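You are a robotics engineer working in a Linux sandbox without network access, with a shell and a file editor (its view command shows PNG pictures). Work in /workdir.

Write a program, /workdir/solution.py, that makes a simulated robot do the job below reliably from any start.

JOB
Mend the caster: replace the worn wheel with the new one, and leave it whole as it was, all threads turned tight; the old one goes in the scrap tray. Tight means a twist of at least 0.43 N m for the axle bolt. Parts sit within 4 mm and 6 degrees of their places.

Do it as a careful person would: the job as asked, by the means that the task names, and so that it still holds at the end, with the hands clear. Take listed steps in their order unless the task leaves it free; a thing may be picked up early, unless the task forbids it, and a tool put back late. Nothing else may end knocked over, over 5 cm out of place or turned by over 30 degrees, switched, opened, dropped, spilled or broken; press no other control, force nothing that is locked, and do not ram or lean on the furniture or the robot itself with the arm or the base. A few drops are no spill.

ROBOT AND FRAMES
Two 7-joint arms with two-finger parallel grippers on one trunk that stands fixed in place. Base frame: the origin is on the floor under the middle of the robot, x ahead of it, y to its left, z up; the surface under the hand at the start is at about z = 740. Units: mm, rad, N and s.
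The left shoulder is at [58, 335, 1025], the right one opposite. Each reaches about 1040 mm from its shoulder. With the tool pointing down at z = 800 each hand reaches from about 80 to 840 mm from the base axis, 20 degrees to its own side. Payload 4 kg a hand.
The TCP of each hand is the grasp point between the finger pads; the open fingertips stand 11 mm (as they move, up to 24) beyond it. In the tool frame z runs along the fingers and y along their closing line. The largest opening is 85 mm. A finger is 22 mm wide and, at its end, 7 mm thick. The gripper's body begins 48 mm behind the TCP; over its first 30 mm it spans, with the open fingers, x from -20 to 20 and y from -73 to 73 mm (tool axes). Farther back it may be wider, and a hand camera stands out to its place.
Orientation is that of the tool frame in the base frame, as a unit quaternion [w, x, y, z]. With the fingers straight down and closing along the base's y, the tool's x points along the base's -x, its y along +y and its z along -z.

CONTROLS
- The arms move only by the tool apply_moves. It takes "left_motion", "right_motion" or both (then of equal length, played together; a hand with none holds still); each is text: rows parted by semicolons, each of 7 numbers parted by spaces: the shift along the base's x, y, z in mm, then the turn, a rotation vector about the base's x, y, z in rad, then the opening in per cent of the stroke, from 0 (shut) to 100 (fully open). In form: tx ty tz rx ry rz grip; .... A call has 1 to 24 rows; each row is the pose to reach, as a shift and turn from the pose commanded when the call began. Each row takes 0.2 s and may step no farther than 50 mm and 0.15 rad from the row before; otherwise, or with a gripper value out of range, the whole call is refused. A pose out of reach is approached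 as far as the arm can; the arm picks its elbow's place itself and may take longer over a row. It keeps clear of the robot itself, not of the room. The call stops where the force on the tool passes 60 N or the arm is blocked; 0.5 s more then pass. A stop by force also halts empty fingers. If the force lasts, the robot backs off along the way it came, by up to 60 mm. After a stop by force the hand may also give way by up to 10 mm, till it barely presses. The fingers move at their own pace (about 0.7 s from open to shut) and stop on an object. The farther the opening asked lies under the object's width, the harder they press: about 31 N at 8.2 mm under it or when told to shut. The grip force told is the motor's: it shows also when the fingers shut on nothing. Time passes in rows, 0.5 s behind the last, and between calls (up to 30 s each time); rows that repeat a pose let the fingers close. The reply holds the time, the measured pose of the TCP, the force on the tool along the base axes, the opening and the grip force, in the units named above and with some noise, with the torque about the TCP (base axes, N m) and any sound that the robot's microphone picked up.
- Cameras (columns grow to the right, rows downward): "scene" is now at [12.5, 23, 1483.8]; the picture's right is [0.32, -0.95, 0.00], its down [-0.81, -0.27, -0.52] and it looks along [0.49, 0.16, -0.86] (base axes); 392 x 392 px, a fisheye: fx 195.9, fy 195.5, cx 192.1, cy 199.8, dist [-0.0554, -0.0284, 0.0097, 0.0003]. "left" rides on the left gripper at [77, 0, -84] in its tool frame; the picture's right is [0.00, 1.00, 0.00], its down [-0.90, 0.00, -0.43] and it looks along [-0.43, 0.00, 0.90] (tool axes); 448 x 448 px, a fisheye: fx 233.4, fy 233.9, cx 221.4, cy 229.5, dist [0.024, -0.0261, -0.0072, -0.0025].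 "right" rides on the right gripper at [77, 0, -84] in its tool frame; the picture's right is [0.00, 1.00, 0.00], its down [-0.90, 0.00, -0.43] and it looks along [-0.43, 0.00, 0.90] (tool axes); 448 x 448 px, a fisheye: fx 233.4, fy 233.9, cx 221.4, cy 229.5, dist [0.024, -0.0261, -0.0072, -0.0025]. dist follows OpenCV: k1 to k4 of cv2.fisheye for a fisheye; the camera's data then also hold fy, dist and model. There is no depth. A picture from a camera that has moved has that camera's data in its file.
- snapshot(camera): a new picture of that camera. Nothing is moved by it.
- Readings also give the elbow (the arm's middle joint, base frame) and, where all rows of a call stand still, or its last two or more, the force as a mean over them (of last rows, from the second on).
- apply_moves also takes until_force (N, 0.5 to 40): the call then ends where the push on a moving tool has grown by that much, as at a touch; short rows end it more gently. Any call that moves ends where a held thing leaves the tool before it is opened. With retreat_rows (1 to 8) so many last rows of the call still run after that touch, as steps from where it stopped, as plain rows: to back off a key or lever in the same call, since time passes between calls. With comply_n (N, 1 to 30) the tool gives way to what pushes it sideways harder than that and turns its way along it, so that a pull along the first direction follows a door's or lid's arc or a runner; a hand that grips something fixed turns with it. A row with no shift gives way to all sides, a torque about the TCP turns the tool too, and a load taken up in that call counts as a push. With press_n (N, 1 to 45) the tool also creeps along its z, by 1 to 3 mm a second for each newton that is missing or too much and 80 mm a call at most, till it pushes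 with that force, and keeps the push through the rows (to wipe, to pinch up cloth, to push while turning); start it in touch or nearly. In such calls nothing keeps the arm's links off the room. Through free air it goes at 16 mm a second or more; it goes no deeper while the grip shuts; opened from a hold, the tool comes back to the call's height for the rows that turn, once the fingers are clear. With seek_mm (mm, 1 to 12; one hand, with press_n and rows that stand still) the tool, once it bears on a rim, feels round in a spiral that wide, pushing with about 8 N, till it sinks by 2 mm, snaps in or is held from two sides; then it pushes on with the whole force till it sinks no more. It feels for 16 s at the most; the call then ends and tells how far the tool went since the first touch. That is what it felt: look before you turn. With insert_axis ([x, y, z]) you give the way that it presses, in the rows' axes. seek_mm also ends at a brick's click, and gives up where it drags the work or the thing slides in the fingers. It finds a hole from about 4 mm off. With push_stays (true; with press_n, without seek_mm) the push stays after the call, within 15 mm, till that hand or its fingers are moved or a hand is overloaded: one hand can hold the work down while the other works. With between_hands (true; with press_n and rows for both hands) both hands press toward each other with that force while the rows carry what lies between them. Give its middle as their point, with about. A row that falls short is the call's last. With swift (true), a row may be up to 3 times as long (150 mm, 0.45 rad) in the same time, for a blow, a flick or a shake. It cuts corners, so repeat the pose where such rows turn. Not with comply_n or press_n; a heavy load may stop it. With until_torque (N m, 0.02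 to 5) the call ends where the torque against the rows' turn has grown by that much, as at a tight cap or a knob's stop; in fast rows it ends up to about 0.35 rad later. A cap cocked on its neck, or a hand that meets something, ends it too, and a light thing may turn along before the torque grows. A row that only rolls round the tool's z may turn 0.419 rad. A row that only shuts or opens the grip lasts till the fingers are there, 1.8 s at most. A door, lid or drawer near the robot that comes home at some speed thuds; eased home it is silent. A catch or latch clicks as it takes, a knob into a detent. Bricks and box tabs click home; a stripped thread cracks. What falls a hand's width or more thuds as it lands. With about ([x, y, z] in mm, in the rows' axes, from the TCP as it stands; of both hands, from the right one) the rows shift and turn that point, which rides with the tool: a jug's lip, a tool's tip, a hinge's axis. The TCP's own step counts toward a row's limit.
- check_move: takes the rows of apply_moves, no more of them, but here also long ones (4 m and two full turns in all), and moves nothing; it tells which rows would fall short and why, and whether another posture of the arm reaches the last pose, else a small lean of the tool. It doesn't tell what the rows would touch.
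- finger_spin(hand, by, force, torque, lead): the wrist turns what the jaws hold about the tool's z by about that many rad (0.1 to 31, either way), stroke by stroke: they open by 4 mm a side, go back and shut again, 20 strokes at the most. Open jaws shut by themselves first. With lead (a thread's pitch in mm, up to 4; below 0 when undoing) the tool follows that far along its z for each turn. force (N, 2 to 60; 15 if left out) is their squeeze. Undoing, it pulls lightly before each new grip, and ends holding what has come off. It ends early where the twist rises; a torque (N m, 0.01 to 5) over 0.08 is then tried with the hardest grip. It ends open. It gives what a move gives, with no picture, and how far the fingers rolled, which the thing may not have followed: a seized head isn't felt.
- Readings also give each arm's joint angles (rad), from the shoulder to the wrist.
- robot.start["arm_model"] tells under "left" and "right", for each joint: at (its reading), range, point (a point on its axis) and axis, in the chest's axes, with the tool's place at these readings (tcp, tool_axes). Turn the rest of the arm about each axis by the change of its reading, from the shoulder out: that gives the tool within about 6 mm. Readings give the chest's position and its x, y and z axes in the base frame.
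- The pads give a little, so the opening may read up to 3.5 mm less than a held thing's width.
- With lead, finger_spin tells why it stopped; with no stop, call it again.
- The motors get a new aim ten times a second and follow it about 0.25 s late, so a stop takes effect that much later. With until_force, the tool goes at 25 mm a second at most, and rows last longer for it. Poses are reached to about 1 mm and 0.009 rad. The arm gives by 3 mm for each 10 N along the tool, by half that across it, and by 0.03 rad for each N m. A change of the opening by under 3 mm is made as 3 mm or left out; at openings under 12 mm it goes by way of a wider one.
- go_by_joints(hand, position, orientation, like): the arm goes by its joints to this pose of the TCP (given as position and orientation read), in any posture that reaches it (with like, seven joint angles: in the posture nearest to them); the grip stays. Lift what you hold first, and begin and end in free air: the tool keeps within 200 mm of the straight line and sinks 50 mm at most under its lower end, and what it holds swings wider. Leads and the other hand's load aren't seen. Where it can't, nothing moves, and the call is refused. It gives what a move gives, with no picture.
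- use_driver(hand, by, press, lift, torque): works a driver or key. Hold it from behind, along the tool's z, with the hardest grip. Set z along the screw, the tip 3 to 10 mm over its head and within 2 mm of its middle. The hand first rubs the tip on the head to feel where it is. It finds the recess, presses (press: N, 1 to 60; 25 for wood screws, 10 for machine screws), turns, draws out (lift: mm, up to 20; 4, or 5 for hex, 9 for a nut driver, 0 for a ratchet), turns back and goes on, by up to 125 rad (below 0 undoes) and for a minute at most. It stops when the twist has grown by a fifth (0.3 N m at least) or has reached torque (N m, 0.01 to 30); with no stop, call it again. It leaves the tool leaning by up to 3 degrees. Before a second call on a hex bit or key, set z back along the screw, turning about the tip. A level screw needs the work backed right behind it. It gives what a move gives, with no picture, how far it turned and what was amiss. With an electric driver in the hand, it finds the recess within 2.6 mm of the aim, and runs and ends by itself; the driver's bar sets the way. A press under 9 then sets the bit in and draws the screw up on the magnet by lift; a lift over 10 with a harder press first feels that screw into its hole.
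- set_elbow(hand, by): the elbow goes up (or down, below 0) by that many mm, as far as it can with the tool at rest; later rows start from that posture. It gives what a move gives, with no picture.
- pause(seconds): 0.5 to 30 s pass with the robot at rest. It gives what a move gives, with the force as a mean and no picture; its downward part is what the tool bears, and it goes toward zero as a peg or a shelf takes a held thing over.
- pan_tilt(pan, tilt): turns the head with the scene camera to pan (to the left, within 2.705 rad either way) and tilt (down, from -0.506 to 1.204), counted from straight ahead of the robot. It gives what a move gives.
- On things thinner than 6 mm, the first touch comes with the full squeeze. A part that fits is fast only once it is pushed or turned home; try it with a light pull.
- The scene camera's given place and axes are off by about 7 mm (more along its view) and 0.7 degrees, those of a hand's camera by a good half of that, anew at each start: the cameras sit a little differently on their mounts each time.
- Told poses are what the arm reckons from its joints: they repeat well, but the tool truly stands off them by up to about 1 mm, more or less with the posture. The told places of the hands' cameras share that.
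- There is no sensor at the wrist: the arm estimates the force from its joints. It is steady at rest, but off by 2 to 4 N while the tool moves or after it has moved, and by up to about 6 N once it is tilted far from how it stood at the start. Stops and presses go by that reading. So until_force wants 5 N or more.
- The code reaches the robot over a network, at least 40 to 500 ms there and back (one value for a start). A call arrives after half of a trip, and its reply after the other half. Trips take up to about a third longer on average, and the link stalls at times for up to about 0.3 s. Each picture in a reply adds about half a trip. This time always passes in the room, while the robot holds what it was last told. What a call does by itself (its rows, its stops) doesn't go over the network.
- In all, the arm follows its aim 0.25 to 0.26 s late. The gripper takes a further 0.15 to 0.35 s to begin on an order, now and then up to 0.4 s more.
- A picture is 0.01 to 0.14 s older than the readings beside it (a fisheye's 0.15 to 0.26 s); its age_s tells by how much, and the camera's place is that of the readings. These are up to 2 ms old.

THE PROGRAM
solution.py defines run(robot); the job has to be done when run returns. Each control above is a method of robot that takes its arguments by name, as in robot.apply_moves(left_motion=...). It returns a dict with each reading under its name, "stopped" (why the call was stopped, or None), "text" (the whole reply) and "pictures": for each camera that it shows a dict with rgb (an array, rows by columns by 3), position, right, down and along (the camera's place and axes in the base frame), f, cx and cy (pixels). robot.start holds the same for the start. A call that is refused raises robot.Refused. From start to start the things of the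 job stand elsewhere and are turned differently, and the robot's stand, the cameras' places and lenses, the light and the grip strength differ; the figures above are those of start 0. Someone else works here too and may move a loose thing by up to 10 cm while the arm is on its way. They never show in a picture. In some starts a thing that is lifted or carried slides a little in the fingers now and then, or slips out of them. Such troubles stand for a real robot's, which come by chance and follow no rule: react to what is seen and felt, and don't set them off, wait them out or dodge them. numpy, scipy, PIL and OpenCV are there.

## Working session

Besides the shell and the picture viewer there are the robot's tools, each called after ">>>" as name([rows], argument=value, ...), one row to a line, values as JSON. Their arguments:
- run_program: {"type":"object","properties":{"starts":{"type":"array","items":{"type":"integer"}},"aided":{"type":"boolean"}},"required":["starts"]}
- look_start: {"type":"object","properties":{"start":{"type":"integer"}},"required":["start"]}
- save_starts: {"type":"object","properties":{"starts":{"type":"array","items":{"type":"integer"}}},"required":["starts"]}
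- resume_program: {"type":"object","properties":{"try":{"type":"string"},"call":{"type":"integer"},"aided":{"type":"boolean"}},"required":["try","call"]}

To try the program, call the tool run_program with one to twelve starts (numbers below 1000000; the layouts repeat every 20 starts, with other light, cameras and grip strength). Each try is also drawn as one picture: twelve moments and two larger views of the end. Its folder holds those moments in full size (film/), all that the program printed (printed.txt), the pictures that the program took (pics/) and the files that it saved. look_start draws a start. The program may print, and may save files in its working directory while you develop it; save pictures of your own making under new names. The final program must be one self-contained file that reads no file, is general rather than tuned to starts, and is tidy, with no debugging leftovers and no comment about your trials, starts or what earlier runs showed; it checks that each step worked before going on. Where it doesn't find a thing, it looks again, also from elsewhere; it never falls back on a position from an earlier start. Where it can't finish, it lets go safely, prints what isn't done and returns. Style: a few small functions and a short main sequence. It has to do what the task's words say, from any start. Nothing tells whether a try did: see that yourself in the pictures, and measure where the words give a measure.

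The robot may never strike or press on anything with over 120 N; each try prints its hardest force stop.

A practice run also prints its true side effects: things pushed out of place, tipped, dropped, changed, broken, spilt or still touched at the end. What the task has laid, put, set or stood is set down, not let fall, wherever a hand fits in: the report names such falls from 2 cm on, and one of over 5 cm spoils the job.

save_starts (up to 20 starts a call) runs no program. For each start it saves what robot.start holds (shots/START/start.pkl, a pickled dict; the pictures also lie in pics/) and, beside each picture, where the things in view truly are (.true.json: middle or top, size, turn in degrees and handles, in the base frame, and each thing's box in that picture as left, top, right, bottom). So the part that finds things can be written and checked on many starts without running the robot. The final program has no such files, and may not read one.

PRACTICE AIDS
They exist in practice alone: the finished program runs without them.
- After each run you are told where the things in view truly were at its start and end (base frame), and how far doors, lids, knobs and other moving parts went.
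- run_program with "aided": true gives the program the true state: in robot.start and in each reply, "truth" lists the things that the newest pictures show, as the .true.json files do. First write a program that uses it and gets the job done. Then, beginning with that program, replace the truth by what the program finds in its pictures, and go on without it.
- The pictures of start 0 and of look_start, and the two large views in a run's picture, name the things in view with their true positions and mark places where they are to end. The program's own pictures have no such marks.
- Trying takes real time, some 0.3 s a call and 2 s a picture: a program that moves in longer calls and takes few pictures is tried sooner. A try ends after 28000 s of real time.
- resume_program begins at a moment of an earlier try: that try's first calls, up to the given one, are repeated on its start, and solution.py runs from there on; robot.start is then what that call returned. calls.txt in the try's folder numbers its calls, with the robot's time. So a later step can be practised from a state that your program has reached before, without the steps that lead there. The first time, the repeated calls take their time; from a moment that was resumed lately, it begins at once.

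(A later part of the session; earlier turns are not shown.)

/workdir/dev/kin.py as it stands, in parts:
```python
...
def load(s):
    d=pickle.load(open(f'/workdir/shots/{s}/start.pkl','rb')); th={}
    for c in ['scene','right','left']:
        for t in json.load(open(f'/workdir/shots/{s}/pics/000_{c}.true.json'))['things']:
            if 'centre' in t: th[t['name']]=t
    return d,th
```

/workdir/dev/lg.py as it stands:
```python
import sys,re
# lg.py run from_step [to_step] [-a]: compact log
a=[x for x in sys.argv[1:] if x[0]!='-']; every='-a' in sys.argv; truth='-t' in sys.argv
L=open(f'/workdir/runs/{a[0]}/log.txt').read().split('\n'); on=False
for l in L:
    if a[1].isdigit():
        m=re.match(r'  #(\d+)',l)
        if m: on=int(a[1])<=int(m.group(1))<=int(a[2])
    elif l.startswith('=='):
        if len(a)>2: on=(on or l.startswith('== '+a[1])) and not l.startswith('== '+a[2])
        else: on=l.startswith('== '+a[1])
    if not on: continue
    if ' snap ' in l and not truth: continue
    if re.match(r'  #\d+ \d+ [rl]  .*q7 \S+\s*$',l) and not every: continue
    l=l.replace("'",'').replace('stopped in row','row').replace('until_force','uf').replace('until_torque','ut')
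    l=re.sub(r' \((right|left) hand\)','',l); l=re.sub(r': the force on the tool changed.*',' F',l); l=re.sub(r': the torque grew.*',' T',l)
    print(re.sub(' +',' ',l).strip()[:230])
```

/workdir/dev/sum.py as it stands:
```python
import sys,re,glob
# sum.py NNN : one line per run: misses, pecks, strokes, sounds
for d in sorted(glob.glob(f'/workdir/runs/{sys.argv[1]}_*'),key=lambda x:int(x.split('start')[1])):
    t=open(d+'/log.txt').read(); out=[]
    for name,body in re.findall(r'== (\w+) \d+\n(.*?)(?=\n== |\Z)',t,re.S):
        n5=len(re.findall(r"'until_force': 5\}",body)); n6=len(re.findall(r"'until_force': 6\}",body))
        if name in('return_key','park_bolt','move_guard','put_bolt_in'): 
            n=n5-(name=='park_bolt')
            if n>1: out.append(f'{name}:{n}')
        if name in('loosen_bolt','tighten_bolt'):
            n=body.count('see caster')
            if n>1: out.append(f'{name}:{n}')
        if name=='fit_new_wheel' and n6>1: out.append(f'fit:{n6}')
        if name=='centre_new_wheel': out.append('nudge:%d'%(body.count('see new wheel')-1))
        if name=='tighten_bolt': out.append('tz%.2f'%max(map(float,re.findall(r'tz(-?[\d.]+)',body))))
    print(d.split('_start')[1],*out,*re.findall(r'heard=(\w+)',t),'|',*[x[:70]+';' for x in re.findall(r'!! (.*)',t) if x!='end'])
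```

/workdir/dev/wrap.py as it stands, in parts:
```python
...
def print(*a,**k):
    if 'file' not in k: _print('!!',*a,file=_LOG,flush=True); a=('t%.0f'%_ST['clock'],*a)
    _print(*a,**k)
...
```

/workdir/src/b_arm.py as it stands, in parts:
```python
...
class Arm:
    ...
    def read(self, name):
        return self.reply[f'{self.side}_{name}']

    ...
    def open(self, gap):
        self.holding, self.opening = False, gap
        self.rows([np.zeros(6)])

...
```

>>> run_program(starts=[10,12,13,14,16,17,19,0,1,11], aided=true)

```text
start 10: the program ran to its end; ended at 858 s after 345 calls; force stops 0; side effects: none; picture: runs/050_start10/film.png
truly, at the start (base frame, mm): caster holder middle [550.0, 102.0, 799.0], turned -104.0 degrees; new wheel middle [592.0, -98.0, 809.0], turned -125.0 degrees; thread guard middle [497.0, 115.0, 834.0], turned -104.0 degrees; bolt cover middle [497.0, 115.0, 863.0], turned -104.0 degrees; worn wheel middle [497.0, 115.0, 826.0], turned -104.0 degrees; scrap tray top [510.0, 330.0, 744.0], turned -90.0 degrees; hex key middle [451.0, -280.0, 804.0], turned -92.0 degrees; scrap tray middle [510.0, 330.0, 760.0], turned -90.0 degrees; wheel stand middle [592.0, -98.0, 770.0], turned -125.0 degrees; tool block middle [471.0, -270.0, 765.0], turned -92.0 degrees
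truly, at the end (base frame, mm): caster holder middle [550.0, 102.0, 799.0], turned -103.0 degrees; new wheel middle [496.0, 115.0, 826.0], turned -99.0 degrees; thread guard middle [497.0, 115.0, 834.0], turned -92.0 degrees; bolt cover middle [496.0, 114.0, 863.0], turned -104.0 degrees; worn wheel middle [499.0, 304.0, 758.0], turned -78.0 degrees; scrap tray top [510.0, 330.0, 744.0], turned -90.0 degrees; hex key middle [454.0, -282.0, 804.0], turned -92.0 degrees
t858 end

start 12: the program ran to its end; ended at 876 s after 308 calls; force stops 0; side effects: none; picture: runs/050_start12/film.png
truly, at the start (base frame, mm): caster holder middle [476.0, -74.0, 799.0], turned -108.0 degrees; new wheel middle [412.0, -300.0, 809.0], turned -93.0 degrees; thread guard middle [424.0, -57.0, 834.0], turned -108.0 degrees; bolt cover middle [424.0, -57.0, 863.0], turned -108.0 degrees; worn wheel middle [424.0, -57.0, 826.0], turned -108.0 degrees; scrap tray top [460.0, 180.0, 744.0], turned -90.0 degrees; hex key middle [512.0, -461.0, 804.0], turned -77.0 degrees; wheel stand middle [412.0, -300.0, 770.0], turned -93.0 degrees; tool block middle [529.0, -447.0, 765.0], turned -77.0 degrees; scrap tray middle [460.0, 180.0, 760.0], turned -90.0 degrees; leaflet middle [746.0, -30.0, 873.0], turned -82.0 degrees
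truly, at the end (base frame, mm): caster holder middle [476.0, -74.0, 799.0], turned -108.0 degrees; new wheel middle [423.0, -56.0, 826.0], turned -64.0 degrees; thread guard middle [423.0, -56.0, 834.0], turned -95.0 degrees; bolt cover middle [423.0, -57.0, 863.0], turned -109.0 degrees; worn wheel middle [445.0, 155.0, 758.0], turned -68.0 degrees; scrap tray top [460.0, 180.0, 744.0], turned -90.0 degrees; hex key middle [514.0, -463.0, 804.0], turned -77.0 degrees; tool block middle [530.0, -447.0, 765.0], turned -77.0 degrees
t384 fit_new_wheel: the arm finds no way to a pose
t876 end

start 13: the program ran to its end; ended at 19 s after 9 calls; force stops 0; side effects: none; picture: runs/050_start13/film.png
truly, at the start (base frame, mm): caster holder middle [546.0, -169.0, 799.0], turned -105.0 degrees; new wheel middle [485.0, -338.0, 809.0], turned -88.0 degrees; thread guard middle [493.0, -155.0, 834.0], turned -105.0 degrees; bolt cover middle [493.0, -155.0, 863.0], turned -105.0 degrees; worn wheel middle [493.0, -155.0, 826.0], turned -105.0 degrees; scrap tray top [510.0, 130.0, 744.0], turned -90.0 degrees; hex key middle [558.0, -496.0, 804.0], turned -103.0 degrees; scrap tray middle [510.0, 130.0, 760.0], turned -90.0 degrees; wheel stand middle [485.0, -338.0, 770.0], turned -88.0 degrees; leaflet middle [825.0, -60.0, 873.0], turned -101.0 degrees; tool block middle [580.0, -491.0, 765.0], turned -103.0 degrees
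truly, at the end (base frame, mm): caster holder middle [546.0, -169.0, 799.0], turned -105.0 degrees; new wheel middle [485.0, -338.0, 809.0], turned -88.0 degrees; thread guard middle [493.0, -155.0, 834.0], turned -105.0 degrees; bolt cover middle [493.0, -155.0, 863.0], turned -105.0 degrees; worn wheel middle [493.0, -155.0, 826.0], turned -105.0 degrees; scrap tray top [510.0, 130.0, 744.0], turned -90.0 degrees; wheel stand middle [485.0, -338.0, 770.0], turned -88.0 degrees; hex key middle [558.0, -496.0, 804.0], turned -103.0 degrees
t12 survey: a pose is out of reach
t14 survey: a pose is out of reach
t16 survey: a pose is out of reach
t19 survey: a pose is out of reach
t19 Not done: survey, calibrate, find bolt hole, pull cover, lay cover down, loosen bolt, return key, park bolt, pull worn wheel, change over, fit new wheel, centre new wheel, put bolt in, run bolt down, tighten bolt, return key, put cover on, press cover, clear away
t19 end

start 14: the program ran to its end; ended at 626 s after 319 calls; force stops 0; side effects: none; picture: runs/050_start14/film.png
truly, at the start (base frame, mm): caster holder middle [519.0, -42.0, 799.0], turned -64.0 degrees; new wheel middle [540.0, -292.0, 809.0], turned -80.0 degrees; thread guard middle [469.0, -65.0, 834.0], turned -64.0 degrees; bolt cover middle [469.0, -65.0, 863.0], turned -64.0 degrees; worn wheel middle [469.0, -65.0, 826.0], turned -64.0 degrees; scrap tray top [460.0, 230.0, 744.0], turned -90.0 degrees; scrap tray middle [460.0, 230.0, 760.0], turned -90.0 degrees; leaflet middle [777.0, 24.0, 873.0], turned -97.0 degrees; wheel stand middle [540.0, -292.0, 770.0], turned -80.0 degrees; hex key middle [606.0, -461.0, 804.0], turned -67.0 degrees
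truly, at the end (base frame, mm): caster holder middle [519.0, -42.0, 799.0], turned -64.0 degrees; new wheel middle [540.0, -292.0, 809.0], turned -80.0 degrees; thread guard middle [469.0, -65.0, 834.0], turned -64.0 degrees; axle bolt middle [469.0, -65.0, 831.0], turned -113.0 degrees; bolt cover middle [412.0, -232.0, 749.0], turned -82.0 degrees; worn wheel middle [469.0, -65.0, 826.0], turned -64.0 degrees; scrap tray top [460.0, 230.0, 744.0], turned -90.0 degrees; hex key middle [469.0, -67.0, 918.0], turned 69.0 degrees; wheel stand middle [540.0, -292.0, 770.0], turned -80.0 degrees; leaflet middle [777.0, 24.0, 873.0], turned -97.0 degrees; scrap tray middle [460.0, 230.0, 760.0], turned -90.0 degrees
t232 loosen_bolt: the key does not turn the bolt
t362 loosen_bolt: the key does not turn the bolt
t490 loosen_bolt: the key does not turn the bolt
t619 loosen_bolt: the key does not turn the bolt
t625 Not done: loosen bolt, return key, park bolt, pull worn wheel, change over, fit new wheel, centre new wheel, put bolt in, run bolt down, tighten bolt, return key, put cover on, press cover, clear away
t625 end

start 16: the program ran to its end; ended at 550 s after 234 calls; force stops 0; side effects: none; picture: runs/050_start16/film.png
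truly, at the start (base frame, mm): caster holder middle [492.0, -25.0, 799.0], turned -86.0 degrees; new wheel middle [502.0, -274.0, 809.0], turned -86.0 degrees; thread guard middle [437.0, -29.0, 834.0], turned -86.0 degrees; bolt cover middle [437.0, -29.0, 863.0], turned -86.0 degrees; worn wheel middle [437.0, -29.0, 826.0], turned -86.0 degrees; scrap tray top [410.0, 230.0, 744.0], turned -90.0 degrees; scrap tray middle [410.0, 230.0, 760.0], turned -90.0 degrees; wheel stand middle [502.0, -274.0, 770.0], turned -86.0 degrees; hex key middle [552.0, -441.0, 804.0], turned -71.0 degrees; tool block middle [568.0, -425.0, 765.0], turned -71.0 degrees; leaflet middle [754.0, -103.0, 873.0], turned -87.0 degrees
truly, at the end (base frame, mm): caster holder middle [491.0, -28.0, 799.0], turned -85.0 degrees; new wheel middle [503.0, -274.0, 809.0], turned -85.0 degrees; thread guard middle [502.0, -274.0, 817.0], turned -98.0 degrees; bolt cover middle [380.0, -200.0, 749.0], turned -102.0 degrees; worn wheel middle [390.0, 194.0, 775.0], turned -32.0 degrees; scrap tray top [410.0, 229.0, 744.0], turned -90.0 degrees; scrap tray middle [410.0, 229.0, 760.0], turned -90.0 degrees
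t474 move_guard: it does not go into its hole
t533 scrap_worn_wheel: the worn wheel is not in the tray
t538 scrap_worn_wheel: the worn wheel is not in the tray
t543 scrap_worn_wheel: the worn wheel is not in the tray
t547 scrap_worn_wheel: the worn wheel is not in the tray
t550 Not done: change over, fit new wheel, centre new wheel, put bolt in, run bolt down, tighten bolt, return key, put cover on, press cover, clear away
t550 end

start 17: the program ran to its end; ended at 878 s after 401 calls; force stops 0; side effects: none; picture: runs/050_start17/film.png
truly, at the start (base frame, mm): caster holder middle [478.0, -25.0, 799.0], turned -138.0 degrees; new wheel middle [400.0, -251.0, 809.0], turned -84.0 degrees; thread guard middle [441.0, 16.0, 834.0], turned -138.0 degrees; bolt cover middle [441.0, 16.0, 863.0], turned -138.0 degrees; worn wheel middle [441.0, 16.0, 826.0], turned -138.0 degrees; scrap tray top [460.0, 230.0, 744.0], turned -90.0 degrees; scrap tray middle [460.0, 230.0, 760.0], turned -90.0 degrees; hex key middle [564.0, -348.0, 804.0], turned -115.0 degrees; wheel stand middle [400.0, -251.0, 770.0], turned -84.0 degrees; tool block middle [586.0, -348.0, 765.0], turned -115.0 degrees; leaflet middle [783.0, 46.0, 873.0], turned -97.0 degrees
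truly, at the end (base frame, mm): caster holder middle [477.0, -25.0, 799.0], turned -138.0 degrees; new wheel middle [441.0, 16.0, 826.0], turned -38.0 degrees; thread guard middle [441.0, 16.0, 834.0], turned -109.0 degrees; bolt cover middle [441.0, 16.0, 863.0], turned -138.0 degrees; worn wheel middle [445.0, 206.0, 758.0], turned -108.0 degrees; scrap tray top [460.0, 230.0, 744.0], turned -90.0 degrees; hex key middle [564.0, -349.0, 804.0], turned -114.0 degrees
t429 move_guard: it does not go into its hole
t878 end

start 19: the program ran to its end; ended at 417 s after 150 calls; force stops 0; side effects: none; picture: runs/050_start19/film.png
truly, at the start (base frame, mm): caster holder middle [401.0, 36.0, 799.0], turned -78.0 degrees; new wheel middle [383.0, -182.0, 809.0], turned -129.0 degrees; thread guard middle [347.0, 25.0, 834.0], turned -78.0 degrees; bolt cover middle [347.0, 25.0, 863.0], turned -78.0 degrees; worn wheel middle [347.0, 25.0, 826.0], turned -78.0 degrees; scrap tray top [410.0, 280.0, 744.0], turned -90.0 degrees; scrap tray middle [410.0, 280.0, 760.0], turned -90.0 degrees; wheel stand middle [383.0, -182.0, 770.0], turned -129.0 degrees; hex key middle [554.0, -394.0, 804.0], turned -96.0 degrees; leaflet middle [661.0, -55.0, 873.0], turned -95.0 degrees; tool block middle [575.0, -386.0, 765.0], turned -96.0 degrees
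truly, at the end (base frame, mm): caster holder middle [401.0, 36.0, 799.0], turned -78.0 degrees; new wheel middle [383.0, -182.0, 809.0], turned -129.0 degrees; thread guard middle [347.0, 24.0, 834.0], turned -78.0 degrees; axle bolt middle [609.0, -364.0, 783.0], turned 146.0 degrees; bolt cover middle [389.0, -348.0, 749.0], turned -132.0 degrees; worn wheel middle [347.0, 24.0, 826.0], turned -78.0 degrees; scrap tray top [410.0, 280.0, 744.0], turned -90.0 degrees; hex key middle [555.0, -394.0, 804.0], turned -95.0 degrees
t352 pull_worn_wheel: the arm finds no way to a pose
t374 pull_worn_wheel: the arm finds no way to a pose
t395 pull_worn_wheel: the arm finds no way to a pose
t416 pull_worn_wheel: the arm finds no way to a pose
t416 Not done: pull worn wheel, change over, fit new wheel, centre new wheel, put bolt in, run bolt down, tighten bolt, return key, put cover on, press cover, clear away
t416 end

start 0: the program ran to its end; ended at 526 s after 278 calls; force stops 0; side effects: none; picture: runs/050_start0/film.png
truly, at the start (base frame, mm): caster holder middle [491.0, 82.0, 799.0], turned -90.0 degrees; new wheel middle [459.0, -175.0, 809.0], turned -93.0 degrees; thread guard middle [436.0, 83.0, 834.0], turned -90.0 degrees; bolt cover middle [436.0, 83.0, 863.0], turned -90.0 degrees; worn wheel middle [436.0, 83.0, 826.0], turned -90.0 degrees; scrap tray top [460.0, 330.0, 744.0], turned -90.0 degrees; scrap tray middle [460.0, 330.0, 760.0], turned -90.0 degrees; wheel stand middle [459.0, -175.0, 770.0], turned -93.0 degrees; hex key middle [517.0, -359.0, 804.0], turned -65.0 degrees
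truly, at the end (base frame, mm): caster holder middle [493.0, 83.0, 799.0], turned -91.0 degrees; new wheel middle [438.0, 335.0, 792.0], turned 23.0 degrees; thread guard middle [442.0, 299.0, 786.0], turned 12.0 degrees; axle bolt middle [550.0, -308.0, 783.0], turned 46.0 degrees; bolt cover middle [344.0, -68.0, 749.0], turned -95.0 degrees; worn wheel middle [450.0, 296.0, 758.0], turned -52.0 degrees; scrap tray top [458.0, 326.0, 744.0], turned -90.0 degrees; hex key middle [515.0, -358.0, 804.0], turned -66.0 degrees
t435 fit_new_wheel: the new wheel does not go into the fork
t461 fit_new_wheel: the new wheel does not go into the fork
t487 fit_new_wheel: the new wheel does not go into the fork
t514 fit_new_wheel: the new wheel does not go into the fork
t526 Not done: fit new wheel, centre new wheel, put bolt in, run bolt down, tighten bolt, return key, put cover on, press cover, clear away
t526 end

start 1: the program ran to its end; ended at 573 s after 264 calls; force stops 0; side effects: none; picture: runs/050_start1/film.png
truly, at the start (base frame, mm): caster holder middle [416.0, 11.0, 799.0], turned -92.0 degrees; new wheel middle [485.0, -185.0, 809.0], turned -89.0 degrees; thread guard middle [361.0, 13.0, 834.0], turned -92.0 degrees; bolt cover middle [361.0, 13.0, 863.0], turned -92.0 degrees; worn wheel middle [361.0, 13.0, 826.0], turned -92.0 degrees; scrap tray top [460.0, 280.0, 744.0], turned -90.0 degrees; scrap tray middle [460.0, 280.0, 760.0], turned -90.0 degrees; hex key middle [474.0, -333.0, 804.0], turned -114.0 degrees; wheel stand middle [485.0, -185.0, 770.0], turned -89.0 degrees; tool block middle [496.0, -332.0, 765.0], turned -114.0 degrees; leaflet middle [719.0, -10.0, 873.0], turned -73.0 degrees
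truly, at the end (base frame, mm): caster holder middle [416.0, 11.0, 799.0], turned -92.0 degrees; new wheel middle [485.0, -185.0, 809.0], turned -89.0 degrees; thread guard middle [361.0, 13.0, 834.0], turned -92.0 degrees; bolt cover middle [337.0, -159.0, 749.0], turned -109.0 degrees; worn wheel middle [361.0, 13.0, 826.0], turned -92.0 degrees; scrap tray top [460.0, 280.0, 744.0], turned -90.0 degrees; leaflet middle [746.0, -6.0, 873.0], turned -68.0 degrees; scrap tray middle [460.0, 280.0, 760.0], turned -90.0 degrees; wheel stand middle [485.0, -185.0, 770.0], turned -89.0 degrees
t293 park_bolt: it slipped out of the fingers
t369 pick_fallen: the fallen bolt is not to be seen
t441 pick_fallen: the fallen bolt is not to be seen
t502 pick_fallen: the fallen bolt is not to be seen
t569 pick_fallen: the fallen bolt is not to be seen
t573 Not done: park bolt, pull worn wheel, change over, fit new wheel, centre new wheel, put bolt in, run bolt down, tighten bolt, return key, put cover on, press cover, clear away
t573 end

start 11: the program ran to its end; ended at 778 s after 320 calls; force stops 0; side effects: none; picture: runs/050_start11/film.png
truly, at the start (base frame, mm): caster holder middle [615.0, 74.0, 799.0], turned -113.0 degrees; new wheel middle [518.0, -154.0, 809.0], turned -89.0 degrees; thread guard middle [565.0, 96.0, 834.0], turned -113.0 degrees; bolt cover middle [565.0, 96.0, 863.0], turned -113.0 degrees; worn wheel middle [565.0, 96.0, 826.0], turned -113.0 degrees; scrap tray top [560.0, 330.0, 744.0], turned -90.0 degrees; hex key middle [671.0, -189.0, 804.0], turned -126.0 degrees; wheel stand middle [518.0, -154.0, 770.0], turned -89.0 degrees; scrap tray middle [560.0, 330.0, 760.0], turned -90.0 degrees; tool block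 middle [693.0, -192.0, 765.0], turned -126.0 degrees
truly, at the end (base frame, mm): caster holder middle [615.0, 74.0, 799.0], turned -112.0 degrees; new wheel middle [564.0, 96.0, 826.0], turned -61.0 degrees; thread guard middle [564.0, 96.0, 834.0], turned -94.0 degrees; bolt cover middle [564.0, 95.0, 863.0], turned -113.0 degrees; worn wheel middle [543.0, 300.0, 758.0], turned -68.0 degrees; scrap tray top [561.0, 331.0, 744.0], turned -90.0 degrees
t778 end
```

```bash
cd /workdir; python dev/sum.py 050 | cut -c1-130; echo; python dev/lg.py 050_start13 1 9 -a | cut -c1-150; tail -n +1 runs/050_start13/calls.txt | head -5 | cut -c1-300; python - <<'E'
import pickle
s=pickle.load(open('/workdir/shots/13/start.pkl','rb'))
for k in s:
    if k.startswith('right') : print(k,s[k])
E
```

```text
0 park_bolt:3 fit:48 pop thud | fit_new_wheel: the new wheel does not go into the fork; fit_new_wheel: the new wheel does not go i
1 pop thud | park_bolt: it slipped out of the fingers; pick_fallen: the fallen bolt is not to be seen; pick_fallen: the fallen bol
10 loosen_bolt:3 park_bolt:2 nudge:2 put_bolt_in:2 tz0.66 return_key:3 pop snap |
11 fit:4 nudge:2 tz0.59 pop snap |
12 nudge:1 tz1.05 pop snap | fit_new_wheel: the arm finds no way to a pose;
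13 | survey: a pose is out of reach; survey: a pose is out of reach; survey: a pose is out of reach; survey: a pose is out of reac
14 loosen_bolt:20 pop | loosen_bolt: the key does not turn the bolt; loosen_bolt: the key does not turn the bolt; loosen_bolt: the
16 pop | move_guard: it does not go into its hole; scrap_worn_wheel: the worn wheel is not in the tray; scrap_worn_wheel: the worn
17 loosen_bolt:2 fit:8 nudge:2 put_bolt_in:2 tz1.37 pop snap | move_guard: it does not go into its hole;
19 pop | pull_worn_wheel: the arm finds no way to a pose; pull_worn_wheel: the arm finds no way to a pose; pull_worn_wheel: the ar

#1 8 l go_by_joints [379.8 468.4 1174.9] F[2 -1 -0] tz0.11 gap85.2 q7 0.01
#2 11 r [408.1 -274.5 1144.9] F[-1 1 1] tz-0.08 gap85.2 q7 3.05
#3 12 r [408.5 -272.7 1144.1] F[0 0 1] tz-0.06 gap85.2 q7 3.06
!! survey: a pose is out of reach
#4 13 l go_by_joints [380.0 468.3 1174.7] F[2 -1 0] tz0.14 gap85.2 q7 0.01
#5 14 r [407.2 -271.3 1145.5] F[0 -1 -1] tz-0.08 gap85.2 q7 3.06
!! survey: a pose is out of reach
#6 15 l go_by_joints [380.1 468.3 1174.7] F[2 -1 0] tz0.11 gap85.2 q7 0.01
#7 16 r [406.2 -270.4 1145.4] F[0 -0 -1] tz-0.05 gap85.2 q7 3.06
!! survey: a pose is out of reach
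#8 17 l go_by_joints [380.0 468.3 1174.7] F[2 -1 0] tz0.13 gap85.2 q7 0.01
#9 19 r [406.1 -269.4 1145.6] F[-0 -1 -0] tz0.01 gap85.2 q7 3.07
!! survey: a pose is out of reach
!! Not done: survey, calibrate, find bolt hole, pull cover, lay cover down, loosen bolt, return key, park bolt, pull worn wheel, change over, fit new 
!! end

1 8.0 s go_by_joints
2 10.8 s apply_moves
3 11.8 s apply_moves
4 12.9 s go_by_joints
5 14.1 s apply_moves
right_position [412.0, -354.6, 1114.4]
right_orientation [0.001, 0.001, 1.0, 0.0]
right_contact_force [-0.1, 0.0, 0.0]
right_ft_torque [0.0, -0.01, 0.0]
right_finger_gap 85.2
right_finger_force 0.0
right_joint angles [1.983, -0.604, 1.316, 1.569, 0.59, 1.716, 2.519]
right_elbow [163.1, -540.1, 1374.8]
```

```bash
cd /workdir && python dev/lg.py 050_start14 loosen_bolt -t | sed -E 's/(er holder|olt cover|new wheel|ead guard|orn wheel|ool block) [^;]*;?//g' | cut -c1-140 | head -42
```

```text
== loosen_bolt 83
#47 snap    axle bolt [469 -65 827] y-64 t0;   hex key [606 -461 804
see hex key [606.5 -460.6 860.0] y113 g-0.1 m0.95 s0.94
#52 97 r [606.4 -461.2 842.7] F[-2 -0 1] tz-0.03 gap35.7 q7 -1.43 {uf: 8}
#54 102 r [607.1 -461.2 891.0] F[-1 -1 1] tz-0.06 gap17.7 q7 -1.41 {uf: 10}
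#57 snap    axle bolt [469 -65 827] y-64 t0;   hex key [403 -107 971
see caster [468.4 -64.3 854.0] y205 g0.9 m0.98 s1.00
#59 113 r [484.8 -57.1 948.1] F[0 -1 4] tz0.07 gap17.7 q7 -0.63 {uf: 5} row 7 F
#63 120 r [468.8 -64.6 954.8] F[0 0 4] tz-0.08 gap17.7 q7 -2.72 {uf: 5} row 4 F
#64 126 r [468.7 -64.2 954.8] F[-0 -0 5] tz-0.18 gap17.7 q7 -0.16 {press_n: 4}
#66 129 r [467.9 -64.5 965.8] F[0 -1 2] tz-0.32 gap17.7 q7 -0.20 {uf: 7}
#70 snap    axle bolt [469 -65 827] y-64 t0;   hex key [404 -108 971
see caster [468.5 -64.2 854.0] y205 g0.9 m0.98 s1.00
#72 139 r [484.4 -56.4 948.4] F[2 -0 2] tz-0.11 gap17.7 q7 -0.74 {uf: 5} row 7 F
#76 146 r [468.5 -64.5 956.2] F[1 -1 2] tz0.19 gap17.7 q7 -2.71 {uf: 5} row 4 F
#77 152 r [468.6 -64.3 954.6] F[-1 1 1] tz-0.16 gap17.7 q7 -0.17 {press_n: 4}
#79 154 r [468.0 -63.4 966.6] F[0 -1 0] tz-0.19 gap17.7 q7 -0.20 {uf: 7}
#83 snap    axle bolt [469 -65 827] y5 t0;   hex key [404 -107 971] 
see caster [468.8 -64.1 854.0] y205 g1.0 m0.98 s0.97
#85 164 r [484.9 -56.4 948.1] F[-1 -1 2] tz-0.01 gap17.7 q7 -0.74 {uf: 5} row 7 F
#89 171 r [468.7 -64.6 955.2] F[1 -2 2] tz0.18 gap17.7 q7 -2.71 {uf: 5} row 4 F
#90 177 r [468.8 -64.1 954.4] F[1 1 3] tz-0.34 gap17.7 q7 -0.16 {press_n: 4}
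#92 180 r [467.9 -63.7 966.4] F[-0 2 2] tz-0.10 gap17.7 q7 -0.20 {uf: 7}
#96 snap    axle bolt [469 -65 827] y127 t0;   hex key [405 -107 971
see caster [468.7 -64.3 854.0] y205 g1.0 m0.98 s1.00
#98 190 r [485.0 -56.7 948.1] F[0 -1 3] tz-0.13 gap17.7 q7 -0.74 {uf: 5} row 7 F
#102 197 r [468.2 -63.7 956.7] F[-1 0 4] tz-0.01 gap17.7 q7 -2.71 {uf: 5} row 4 F
#103 203 r [468.6 -64.3 954.9] F[-0 0 0] tz-0.09 gap17.7 q7 -0.17 {press_n: 4}
#105 206 r [468.6 -64.7 966.2] F[1 1 2] tz-0.15 gap17.7 q7 -0.20 {uf: 7}
#109 snap    axle bolt [469 -65 827] y-174 t0;   hex key [404 -107 9
see caster [468.6 -64.2 854.0] y205 g0.9 m0.98 s1.00
#111 216 r [485.5 -56.6 948.1] F[0 -1 2] tz0.07 gap17.7 q7 -0.74 {uf: 5} row 8 F
#115 223 r [468.3 -64.2 955.4] F[0 0 4] tz-0.14 gap17.7 q7 -2.72 {uf: 5} row 4 F
#116 228 r [468.0 -64.6 956.8] F[1 -1 2] tz-0.21 gap17.7 q7 -0.17 {press_n: 4}
#118 231 r [467.7 -64.6 967.7] F[-0 0 -2] tz-0.28 gap17.7 q7 -0.19 {uf: 7}
!! loosen_bolt: the key does not turn the bolt
#122 snap    axle bolt [469 -65 827] y-165 t0;   hex key [405 -107 9
see caster [468.4 -64.2 854.0] y205 g0.9 m0.98 s1.00
#124 241 r [484.9 -56.6 948.0] F[2 -0 2] tz-0.02 gap17.7 q7 -0.75 {uf: 5} row 8 F
#129 250 r [468.2 -64.1 956.5] F[1 -1 2] tz0.11 gap17.7 q7 -2.71 {uf: 5} row 4 F
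#130 255 r [468.7 -65.2 955.9] F[2 -0 4] tz-0.07 gap17.7 q7 -0.16 {press_n: 4}
#132 258 r [468.6 -65.3 967.5] F[0 -1 -0] tz-0.23 gap17.7 q7 -0.20 {uf: 7}
```

```bash
cd /workdir && python - <<'E'
import re,glob
for d in sorted(glob.glob('runs/049_*')+glob.glob('runs/050_*')):
    t=open(d+'/log.txt').read()
    for name,body in re.findall(r'== (\w+) \d+\n(.*?)(?=\n== |\Z)',t,re.S):
        if name not in('loosen_bolt','tighten_bolt'): continue
        L=[l for l in body.split('\n') if re.match(r'  #\d+ \d+ r',l)]
        P=lambda l:(float(re.search(r'\[\S+ \S+ (\S+)\]',l).group(1)),float(re.search(r'F\[\S+ \S+ (\S+)\]',l).group(1)))
        out=[];fork=None
        for i,l in enumerate(L):
            if "'until_force': 5" in l:
                if P(L[i-1])[0]>P(l)[0]+15: fork=P(l)[0]
                else:
                    s='idle%+d t%.1f(%+d)'%(P(L[i-1])[1],P(l)[0]-fork-8,P(l)[1])
                    if 'press_n' in L[i+1]: s+=' s%.1f(%+d)'%(P(L[i+1])[0]-fork-8,P(L[i+1])[1])
                    out.append(s)
        print(d[5:],name[:5],' | '.join(out[:4]))
E
```

```text
049_start18 loose idle+0 t-0.2(+1) s-4.4(+2)
049_start18 tight idle+0 t-0.3(+1) s-3.2(+1)
049_start2 loose idle-3 t0.6(-2) s0.2(+4) | idle-1 t0.3(+0) s-1.1(+1) | idle+0 t0.4(-1) s-4.2(+2)
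049_start2 tight idle-2 t-1.0(-1) s-4.5(-1)
049_start4 loose idle+0 t-1.2(+1) s-4.3(+3)
049_start4 tight idle+0 t-1.1(+0) s-3.4(+0)
049_start6 loose idle+2 t-1.2(+2) s-4.3(+4)
049_start6 tight idle-1 t-0.2(+2) s-3.7(+2)
049_start8 loose idle+0 t-0.5(+2) s-4.7(+4)
049_start8 tight idle+1 t0.1(+2) s-3.4(+0)
050_start0 loose idle-1 t0.1(+0) s-4.3(+1)
050_start1 loose idle+0 t0.2(+2) s-3.5(+3)
050_start10 loose idle+0 t-0.1(+2) s0.3(+2) | idle+0 t0.1(+2) s-1.0(+3) | idle+0 t0.0(+4) s-3.6(+2)
050_start10 tight idle+2 t-1.2(+2) s-4.3(+1)
050_start11 loose idle-2 t-1.0(+1) s-4.4(+2)
050_start11 tight idle-2 t-1.6(+0) s-5.0(-2)
050_start12 loose idle-3 t-0.9(-1) s-4.2(+3)
050_start12 tight idle-2 t0.2(+0) s-3.1(-1)
050_start14 loose idle+2 t-1.3(+4) s-1.3(+5) | idle+3 t-0.2(+2) s-1.8(+1) | idle+1 t-0.9(+2) s-1.7(+3) | idle+1 t0.6(+4) s-1.2(+0)
050_start16 loose idle-1 t-4.7(+0)
050_start17 loose idle-2 t-1.0(+0) s-1.9(+6) | idle-1 t0.9(-1) s-3.7(+3)
050_start17 tight idle-1 t-1.1(+0) s-4.5(+0)
050_start19 loose idle+0 t-4.5(+2)
```

```bash
cd /workdir && python - <<'E'
import re,glob
for d in sorted(glob.glob('runs/049_*')+glob.glob('runs/050_*')):
    t=open(d+'/log.txt').read()
    for name,body in re.findall(r'== (\w+) \d+\n(.*?)(?=\n== |\Z)',t,re.S):
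        if name!='tighten_bolt': continue
        L=[l for l in body.split('\n') if re.match(r'  #\d+ \d+ r',l)]
        k=[i for i,l in enumerate(L) if "'until_force': 5" in l][-1]
        g=lambda l:re.search(r'tz(\S+)',l).group(1)
        print(d[5:],' '.join(map(g,L[k-3:k])),'['+g(L[k])+']',' '.join(map(g,L[k+1:])),' gap',max(float(re.search(r'gap(\S+)',l).group(1)) for l in L[k:]))
E
```

```text
049_start18 -0.07 -0.20 -0.16 [0.02] 0.01 0.04 0.56 0.61 0.73 0.73 0.76 0.70 0.95 -0.18 -0.26 -0.21 -0.13  gap 18.0
049_start2 -0.14 -0.18 -0.03 [-0.11] 0.01 0.02 0.41 0.51 0.58 0.60 0.65 0.68 0.65 0.88 -0.12 -0.05 -0.12 -0.07  gap 18.0
049_start4 -0.15 -0.01 -0.04 [-0.10] -0.11 -0.01 0.48 0.62 0.71 0.71 -0.07 -0.05 -0.04 -0.13  gap 18.0
049_start6 0.06 0.16 0.22 [0.15] 0.13 0.23 0.36 0.86 0.89 0.96 0.98 0.17 0.15 0.20 0.14  gap 17.6
049_start8 -0.15 -0.19 -0.13 [-0.03] -0.02 -0.04 0.09 0.43 0.56 0.61 0.75 0.57 0.63 1.07 -0.09 -0.04 -0.15 -0.23  gap 18.0
050_start10 -0.18 -0.18 -0.19 [-0.23] -0.02 -0.16 0.43 0.46 0.66 -0.18 -0.11 -0.25 -0.12  gap 17.6
050_start11 -0.15 -0.15 -0.24 [-0.21] -0.10 0.31 0.55 0.59 0.01 0.01 -0.03 -0.10  gap 17.6
050_start12 0.02 0.11 0.12 [0.15] 0.09 0.02 0.34 0.69 0.79 0.81 0.78 0.83 1.05 -0.02 -0.01 -0.18 -0.20  gap 17.9
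050_start17 -0.06 -0.07 -0.02 [0.17] -0.03 0.06 0.10 0.72 0.94 0.87 0.81 0.88 1.37 0.17 -0.08 -0.07 -0.02  gap 18.4
```

```bash
cd /workdir && python dev/lg.py 050_start16 pull_worn_wheel -t | sed -E 's/(er holder|olt cover|hex key|axle bolt|ool block) [^;]*;?//g' | cut -c1-150 | tail -8; python dev/lg.py 050_start16 move_guard -t | sed -E 's/(er holder|olt cover|hex key|axle bolt|ool block) [^;]*;?//g' | cut -c1-150 | awk 'NR<12||NR>31';  python dev/lg.py 050_start16 scrap_worn_wheel -t | sed -E 's/(er holder|olt cover|hex key|axle bolt|ool block) [^;]*;?//g' | cut -c1-150 | head -8
```

```text
#119 snap  new wheel [502 -274 809] y-86 t0; ead guard [436 -33 834] y-85 t0;   orn wheel [436 -33 826] y-85 t0; 
see new wheel [502.7 -275.6 823.0] y0 g-0.1 m1.00 s1.00
#122 snap  new wheel [502 -274 809] y-86 t0; ead guard [436 -33 834] y-85 t0;   orn wheel [436 -33 826] y-85 t0; 
see caster [435.9 -33.1 854.0] y185 g0.5 m0.98 s1.00
#123 356 r go_by_joints [380.1 -468.7 1175.2] F[1 1 -0] tz-0.33 gap28.8 q7 0.02
#125 364 l go_by_joints [345.2 -66.0 976.1] F[0 -6 2] tz0.92 gap46.4 q7 2.04
#127 369 l [383.3 -52.9 826.2] F[-1 -4 1] tz0.58 gap46.4 q7 1.84 {uf: 8}
#129 377 l [298.7 -59.2 825.9] F[0 -4 2] tz0.62 gap26.0 q7 1.82 {uf: 10}
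== move_guard 377
#132 snap  new wheel [502 -274 809] y-86 t0; ead guard [352 -39 834] y-85 t1;   orn wheel [352 -39 826] y-85 t1; 
see thread guard [352.1 -40.3 848.0] y0 g0.9 m0.99 s1.00
#135 389 r [352.0 -40.1 860.8] F[2 1 -1] tz-0.24 gap74.0 q7 -0.70 {uf: 8}
#137 393 r [352.1 -40.5 884.9] F[2 1 -0] tz-0.15 gap54.0 q7 -0.68 {uf: 10}
#140 snap  new wheel [502 -274 809] y-86 t0; ead guard [426 -285 926] y-98 t2;   orn wheel [352 -39 826] y-85 t1; 
see new wheel [502.9 -275.3 823.0] y0 g-0.1 m1.00 s1.00
#142 403 r [502.7 -275.2 857.9] F[1 2 -0] tz-0.06 gap54.0 q7 -0.17 {uf: 5} row 11 F
#144 406 r [502.4 -274.5 857.6] F[2 1 0] tz-0.10 gap54.0 q7 -0.17 {uf: 5} row 4 F
#146 409 r [502.7 -276.3 857.9] F[2 1 0] tz-0.09 gap54.0 q7 -0.16 {uf: 5} row 4 F
#148 412 r [504.3 -274.3 857.4] F[0 -0 -0] tz-0.18 gap54.0 q7 -0.16 {uf: 5} row 4 F
#190 473 r [504.5 -272.5 857.5] F[2 1 0] tz-0.19 gap54.0 q7 -0.16 {uf: 5} row 4 F
!! move_guard: it does not go into its hole
#195 snap  new wheel [503 -274 809] y-86 t0; ead guard [425 -285 933] y-98 t0;   orn wheel [351 -39 817] y-84 t1; 
see new wheel [503.2 -275.4 823.0] y0 g-0.1 m1.00 s1.00
#197 484 r [502.5 -275.6 857.4] F[1 2 2] tz-0.16 gap54.0 q7 -0.14 {uf: 5} row 11 F
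#199 487 r [502.4 -274.4 857.4] F[2 1 1] tz-0.04 gap54.0 q7 -0.13 {uf: 5} row 4 F
#201 490 r [503.6 -276.7 857.6] F[1 1 0] tz-0.28 gap54.0 q7 -0.13 {uf: 5} row 4 F
#203 493 r [504.5 -274.2 857.5] F[2 1 -0] tz-0.20 gap54.0 q7 -0.13 {uf: 5} row 4 F
#205 496 r [501.9 -275.2 857.4] F[0 2 -0] tz-0.23 gap54.0 q7 -0.13 {uf: 5} row 4 F
#207 499 r [504.2 -276.4 857.4] F[1 1 -0] tz-0.08 gap54.0 q7 -0.13 {uf: 5} row 4 F
#209 503 r [502.8 -273.8 841.1] F[2 0 -1] tz-0.14 gap54.0 q7 -0.14 {uf: 5}
== scrap_worn_wheel 505
#212 509 r go_by_joints [379.4 -469.0 1175.2] F[2 2 -1] tz-0.13 gap70.0 q7 0.01
#214 515 l [388.8 183.9 840.5] F[0 -4 -1] tz0.20 gap29.2 q7 1.95 {uf: 5} row 4 F
#218 527 l go_by_joints [379.5 468.5 1174.9] F[0 -4 2] tz0.02 gap85.2 q7 0.01
#221 snap  new wheel [503 -274 809] y-85 t0; ead guard [502 -274 817] y-98 t0;  orn wheel [390 194 775] y-32 t22
see worn wheel [387.7 188.9 758.0] y-0 g4.2 m0.42 s0.75
!! scrap_worn_wheel: the worn wheel is not in the tray
#225 snap  new wheel [503 -274 809] y-85 t0; ead guard [502 -274 817] y-98 t0;  orn wheel [390 194 775] y-32 t22
```

```bash
cd /workdir && grep -n "def move_guard" -A16 old/src_035/e_job.py; grep -n "def insert" -A16 old/src_035/b_arm.py; for d in runs/035_*; do echo $d $(python dev/lg.py ${d#runs/} move_guard | grep -E "uf: 5|seek|!!" | sed -E 's/#[0-9]+ [0-9]+ r //; s/tz.*q7 \S+//; s/\[\S+ \S+ (\S+)\] F/\1 F/' | cut -c1-75 | head -4); done; python dev/lg.py 050_start17 move_guard -t | sed -E 's/(er holder|olt cover|hex key|axle bolt|ool block|orn wheel) [^;]*;?//g' | cut -c1-100 | awk 'NR<10||NR>31'
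```

```text
293:    def move_guard(self):
294-        hand = self.hand
295-        if not hand.holding:
296-            guard = self.locate(GUARD, self.places[GUARD.name][2], 210, 60).centre
297-            azimuth = self.carry.start + np.pi if self.left.holding else hand.outward(guard)
298-            hand.pick(guard + UP * 13, down(azimuth), 56, 'guard', 24)
299-            hand.shift(UP * (FORK_TOP + 100 - hand.position[2]))
300-        hub = self.locate(NEW_WHEEL, distance=215).centre
301-        hand.insert(hub, down(hand.outward(hub)), hub[2] + 41, hub[2] + 21)
302-        hand.release()
303-
304-    def change_over(self):
305-        """The left hand holds the worn wheel while its guard is taken; the right one first has to lay it down."""
306-        steps = [self.move_guard, self.scrap_worn_wheel]
307-        for step in steps if self.carry.arm is self.left else steps[::-1]:
308-            self.attempt(step)
309-
133:    def insert(self, place, axes, rim, seat):
134-        """Lowers the held thing into a hole, feeling for it if need be; rim and seat are heights of the tool."""
135-        self.travel(at(place, rim + 18), axes)
136-        self.settle(at(place, rim + 18), axes)
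137-        self.touch(at(place, seat - 2), axes)
138-        if self.position[2] > (seat + 3 * rim) / 4:
139-            self.rows([np.zeros(6)] * 3, press_n=6, seek_mm=4)
140-        expect(self.position[2] < (seat + 3 * rim) / 4, 'it does not go into its hole')
141-
142-    def release(self):
143-        self.open(self.read('finger_gap') + 16)
144-        self.shift(-40 * self.axes[:, 2])
145-
146-    def back_off(self):
147-        """Gets clear of the work after a miss. Only what is rightly held stays in the fingers."""
148-        upright = self.axes[2, 2] < -0.9
149-        if not self.holding:
runs/035_start1 864.8 F[-1 -2 2] {uf: 5} row 7 F 844.9 F[-1 -1 2] {press_n: 6, seek_mm: 4} row 3: it sank and bears again,
runs/035_start15 845.1 F[0 2 0] {uf: 5} row 11 F
runs/035_start18 846.1 F[-0 1 2] {uf: 5} row 10 F
runs/035_start3 844.3 F[-0 1 2] {uf: 5} row 11 F
runs/035_start4 863.9 F[-2 -1 -1] {uf: 5} row 7 F 843.8 F[-1 1 -0] {press_n: 6, seek_mm: 4} row 3: it sank and bears again,
runs/035_start5 845.2 F[-1 1 -0] {uf: 5} row 10 F
runs/035_start6 845.7 F[-1 1 0] {uf: 5} row 11 F
runs/035_start7 844.4 F[-1 0 2] {uf: 5} row 11 F
runs/035_start8 845.9 F[-0 -1 2] {uf: 5} row 10 F
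runs/035_start9 864.4 F[0 -0 -2] {uf: 5} row 7 F 840.3 F[-2 -4 5] {press_n: 6, seek_mm: 4}
== move_guard 346
#135 snap  new wheel [400 -251 809] y-84 t0; ead guard [383 79 834] y-138 t0;    
see thread guard [384.4 78.4 848.0] y0 g1.0 m1.00 s1.00
#138 357 r [383.9 77.8 860.3] F[-1 1 0] tz0.24 gap74.0 q7 -0.63 {uf: 8}
#140 361 r [384.3 78.0 885.4] F[1 1 -2] tz-0.16 gap54.4 q7 -0.62 {uf: 10}
#143 snap  new wheel [400 -251 809] y-84 t0; ead guard [325 -269 927] y-154 t1;    
see new wheel [400.8 -252.9 823.0] y-0 g-0.0 m1.00 s1.00
#147 371 r [400.9 -252.0 863.9] F[-0 1 0] tz-0.04 gap54.4 q7 -0.15 {uf: 5} row 8 F
#149 373 r [400.7 -252.7 863.7] F[-0 -0 0] tz0.15 gap54.4 q7 -0.15 {uf: 5} row 4 F
#195 428 r [403.0 -249.7 863.5] F[2 1 -1] tz0.14 gap54.4 q7 -0.15 {uf: 5} row 4 F
!! move_guard: it does not go into its hole
#200 snap  new wheel [400 -251 809] y-84 t0; ead guard [326 -269 928] y-154 t0;    
see new wheel [401.1 -252.6 823.0] y0 g-0.0 m1.00 s1.00
#204 439 r [400.9 -253.1 863.4] F[-0 0 -2] tz0.24 gap54.4 q7 -0.14 {uf: 5} row 8 F
#206 442 r [401.2 -251.2 843.5] F[-2 0 2] tz0.11 gap54.4 q7 -0.16 {uf: 5} row 9 F
```

```bash
cd /workdir && python dev/lg.py 050_start0 fit_new_wheel -a | cut -c1-150 | head -18; python dev/lg.py 050_start0 fit_new_wheel -a | tail -8 | cut -c1-120; echo; python dev/lg.py 050_start16 212 216 -a | cut -c1-120; echo; python dev/lg.py 050_start1 park_bolt feel -t -a | sed -E 's/(er holder|olt cover|hex key|new wheel|ead guard|ool block|orn wheel) [^;]*;?//g' | cut -c1-150 | sed -n 9,24p; grep -o "axle bolt \[[^]]*\] y[-0-9]* t[0-9]*" runs/050_start1/log.txt | tail -2
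```

```text
== fit_new_wheel 380
#155 383 r [384.1 24.7 940.4] F[-2 -0 0] tz-0.05 gap71.4 q7 -0.28
see caster [436.9 81.8 854.0] y180 g0.6 m0.83 s1.00
#158 386 r [388.6 -203.9 916.8] F[-2 -1 1] tz-0.04 gap71.4 q7 -0.19
see thread guard [461.5 -175.8 831.0] y0 g-0.6 m1.00 s1.00
#161 391 r go_by_joints [379.8 -469.2 1175.2] F[-1 1 -0] tz0.11 gap71.4 q7 0.00
#162 392 l [379.9 468.6 1174.9] F[-0 -0 0] tz-0.06 gap46.0 q7 0.01
#163 398 l go_by_joints [366.2 -167.2 978.1] F[-4 -1 -0] tz0.63 gap46.0 q7 -1.09
#164 400 l [366.6 -167.5 818.9] F[-3 0 -1] tz0.53 gap46.0 q7 -1.35
#165 402 l [406.3 -171.1 815.0] F[-3 -1 -1] tz0.63 gap46.0 q7 -1.33 {uf: 8}
#166 404 l [406.0 -171.4 815.2] F[-3 -0 -1] tz0.52 gap26.1 q7 -1.33
#167 405 l [405.7 -171.0 834.3] F[-2 -2 -4] tz0.76 gap26.1 q7 -1.31
#168 408 l [294.1 46.1 924.1] F[-3 -1 -2] tz0.60 gap29.2 q7 -1.29
#169 409 l [293.8 45.7 830.5] F[-3 -1 -2] tz0.58 gap29.2 q7 -1.38
#170 412 l [316.0 46.6 831.1] F[-3 -1 -3] tz0.66 gap29.2 q7 -1.35 {uf: 8} row 8 F
#171 412 l [314.0 46.0 828.6] F[-2 -4 -5] tz0.91 gap29.2 q7 -1.36
#172 413 l [315.1 46.2 827.9] F[-2 -2 -3] tz0.73 gap29.2 q7 -1.36 {uf: 6} row 2 F
#173 414 l [312.8 46.1 829.8] F[-3 -2 -4] tz0.57 gap29.2 q7 -1.36
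#274 517 l [320.2 46.4 825.6] F[-2 -2 -1] tz0.48 gap44.9 q7 -1.32
#275 517 l [288.2 20.5 827.5] F[-4 -1 -2] tz0.23 gap44.9 q7 -1.28
#276 518 l [258.0 -5.2 828.4] F[-2 -0 -1] tz0.37 gap45.2 q7 -1.23
#277 520 l [258.7 -4.5 980.5] F[-2 -1 -3] tz0.34 gap45.2 q7 -1.12
#278 526 l go_by_joints [380.0 468.8 1174.8] F[-1 -1 0] tz-0.04 gap44.9 q7 0.01 heard=thud, thud
!! Not done: fit new wheel, centre new wheel, put bolt in, run bolt down, tighten bolt, return key, put cover on, press 
!! end


#212 509 r go_by_joints [379.4 -469.0 1175.2] F[2 2 -1] tz-0.13 gap70.0 q7 0.01
#213 513 l [387.3 184.9 848.2] F[-1 -4 1] tz0.14 gap29.2 q7 1.95
#214 515 l [388.8 183.9 840.5] F[0 -4 -1] tz0.20 gap29.2 q7 1.95 {uf: 5} row 4 F
#215 516 l [387.9 184.6 840.5] F[0 -5 -0] tz0.36 gap85.2 q7 1.95
#216 519 l [370.3 141.4 928.1] F[-1 -4 2] tz0.03 gap85.2 q7 2.08

#87 156 r [362.0 12.3 914.4] F[1 -1 2] tz0.08 gap30.7 q7 0.29
#88 158 r [362.1 12.7 878.4] F[1 -1 1] tz0.00 gap30.7 q7 0.32 {uf: 8}
#89 160 r [361.5 13.4 878.7] F[-1 1 3] tz-0.04 gap13.2 q7 0.32
#90 234 r finger_spin [360.9 13.4 880.2] F[-1 2 2] tz-0.03 gap19.9 q7 2.95 {by: -31, lead: -0.1, force: 20}
#91 283 r finger_spin [361.1 13.0 886.3] F[-0 -1 1] tz-0.12 gap12.7 q7 2.95 {by: -31, lead: -0.1, force: 20} it has come off its thread and is still h
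#92 288 r [361.5 12.9 962.2] F[1 0 2] tz-0.07 gap12.7 q7 2.96 {uf: 10}
#93 290 r [361.0 13.6 961.6] F[0 -2 -1] tz-0.11 gap12.7 q7 1.09
#94 293 r [433.7 -241.1 965.8] F[0 -1 -0] tz-0.14 gap0.0 q7 0.67 row 11: the held thing left the tool; the commanded pose is now th heard=thud
!! park_bolt: it slipped out of the fingers
#95 294 r [433.8 -241.1 966.0] F[1 -1 1] tz0.05 gap16.1 q7 0.67
#96 296 r [433.3 -241.4 1006.3] F[1 -2 2] tz-0.12 gap16.1 q7 0.61
#97 298 r [311.6 -44.3 939.3] F[-1 -0 2] tz-0.08 gap16.1 q7 0.48
#99 snap    axle bolt [403 -231 745] y-152 t87;   
see caster [362.3 12.7 854.0] y178 g0.7 m0.90 s1.00
#100 301 r [312.0 -44.7 939.6] F[-1 -0 2] tz-0.07 gap0.0 q7 0.48
#101 303 r [362.2 13.1 906.8] F[-0 -1 1] tz-0.19 gap0.0 q7 0.55
axle bolt [403 -231 745] y-152 t87
axle bolt [403 -231 745] y-152 t87
```

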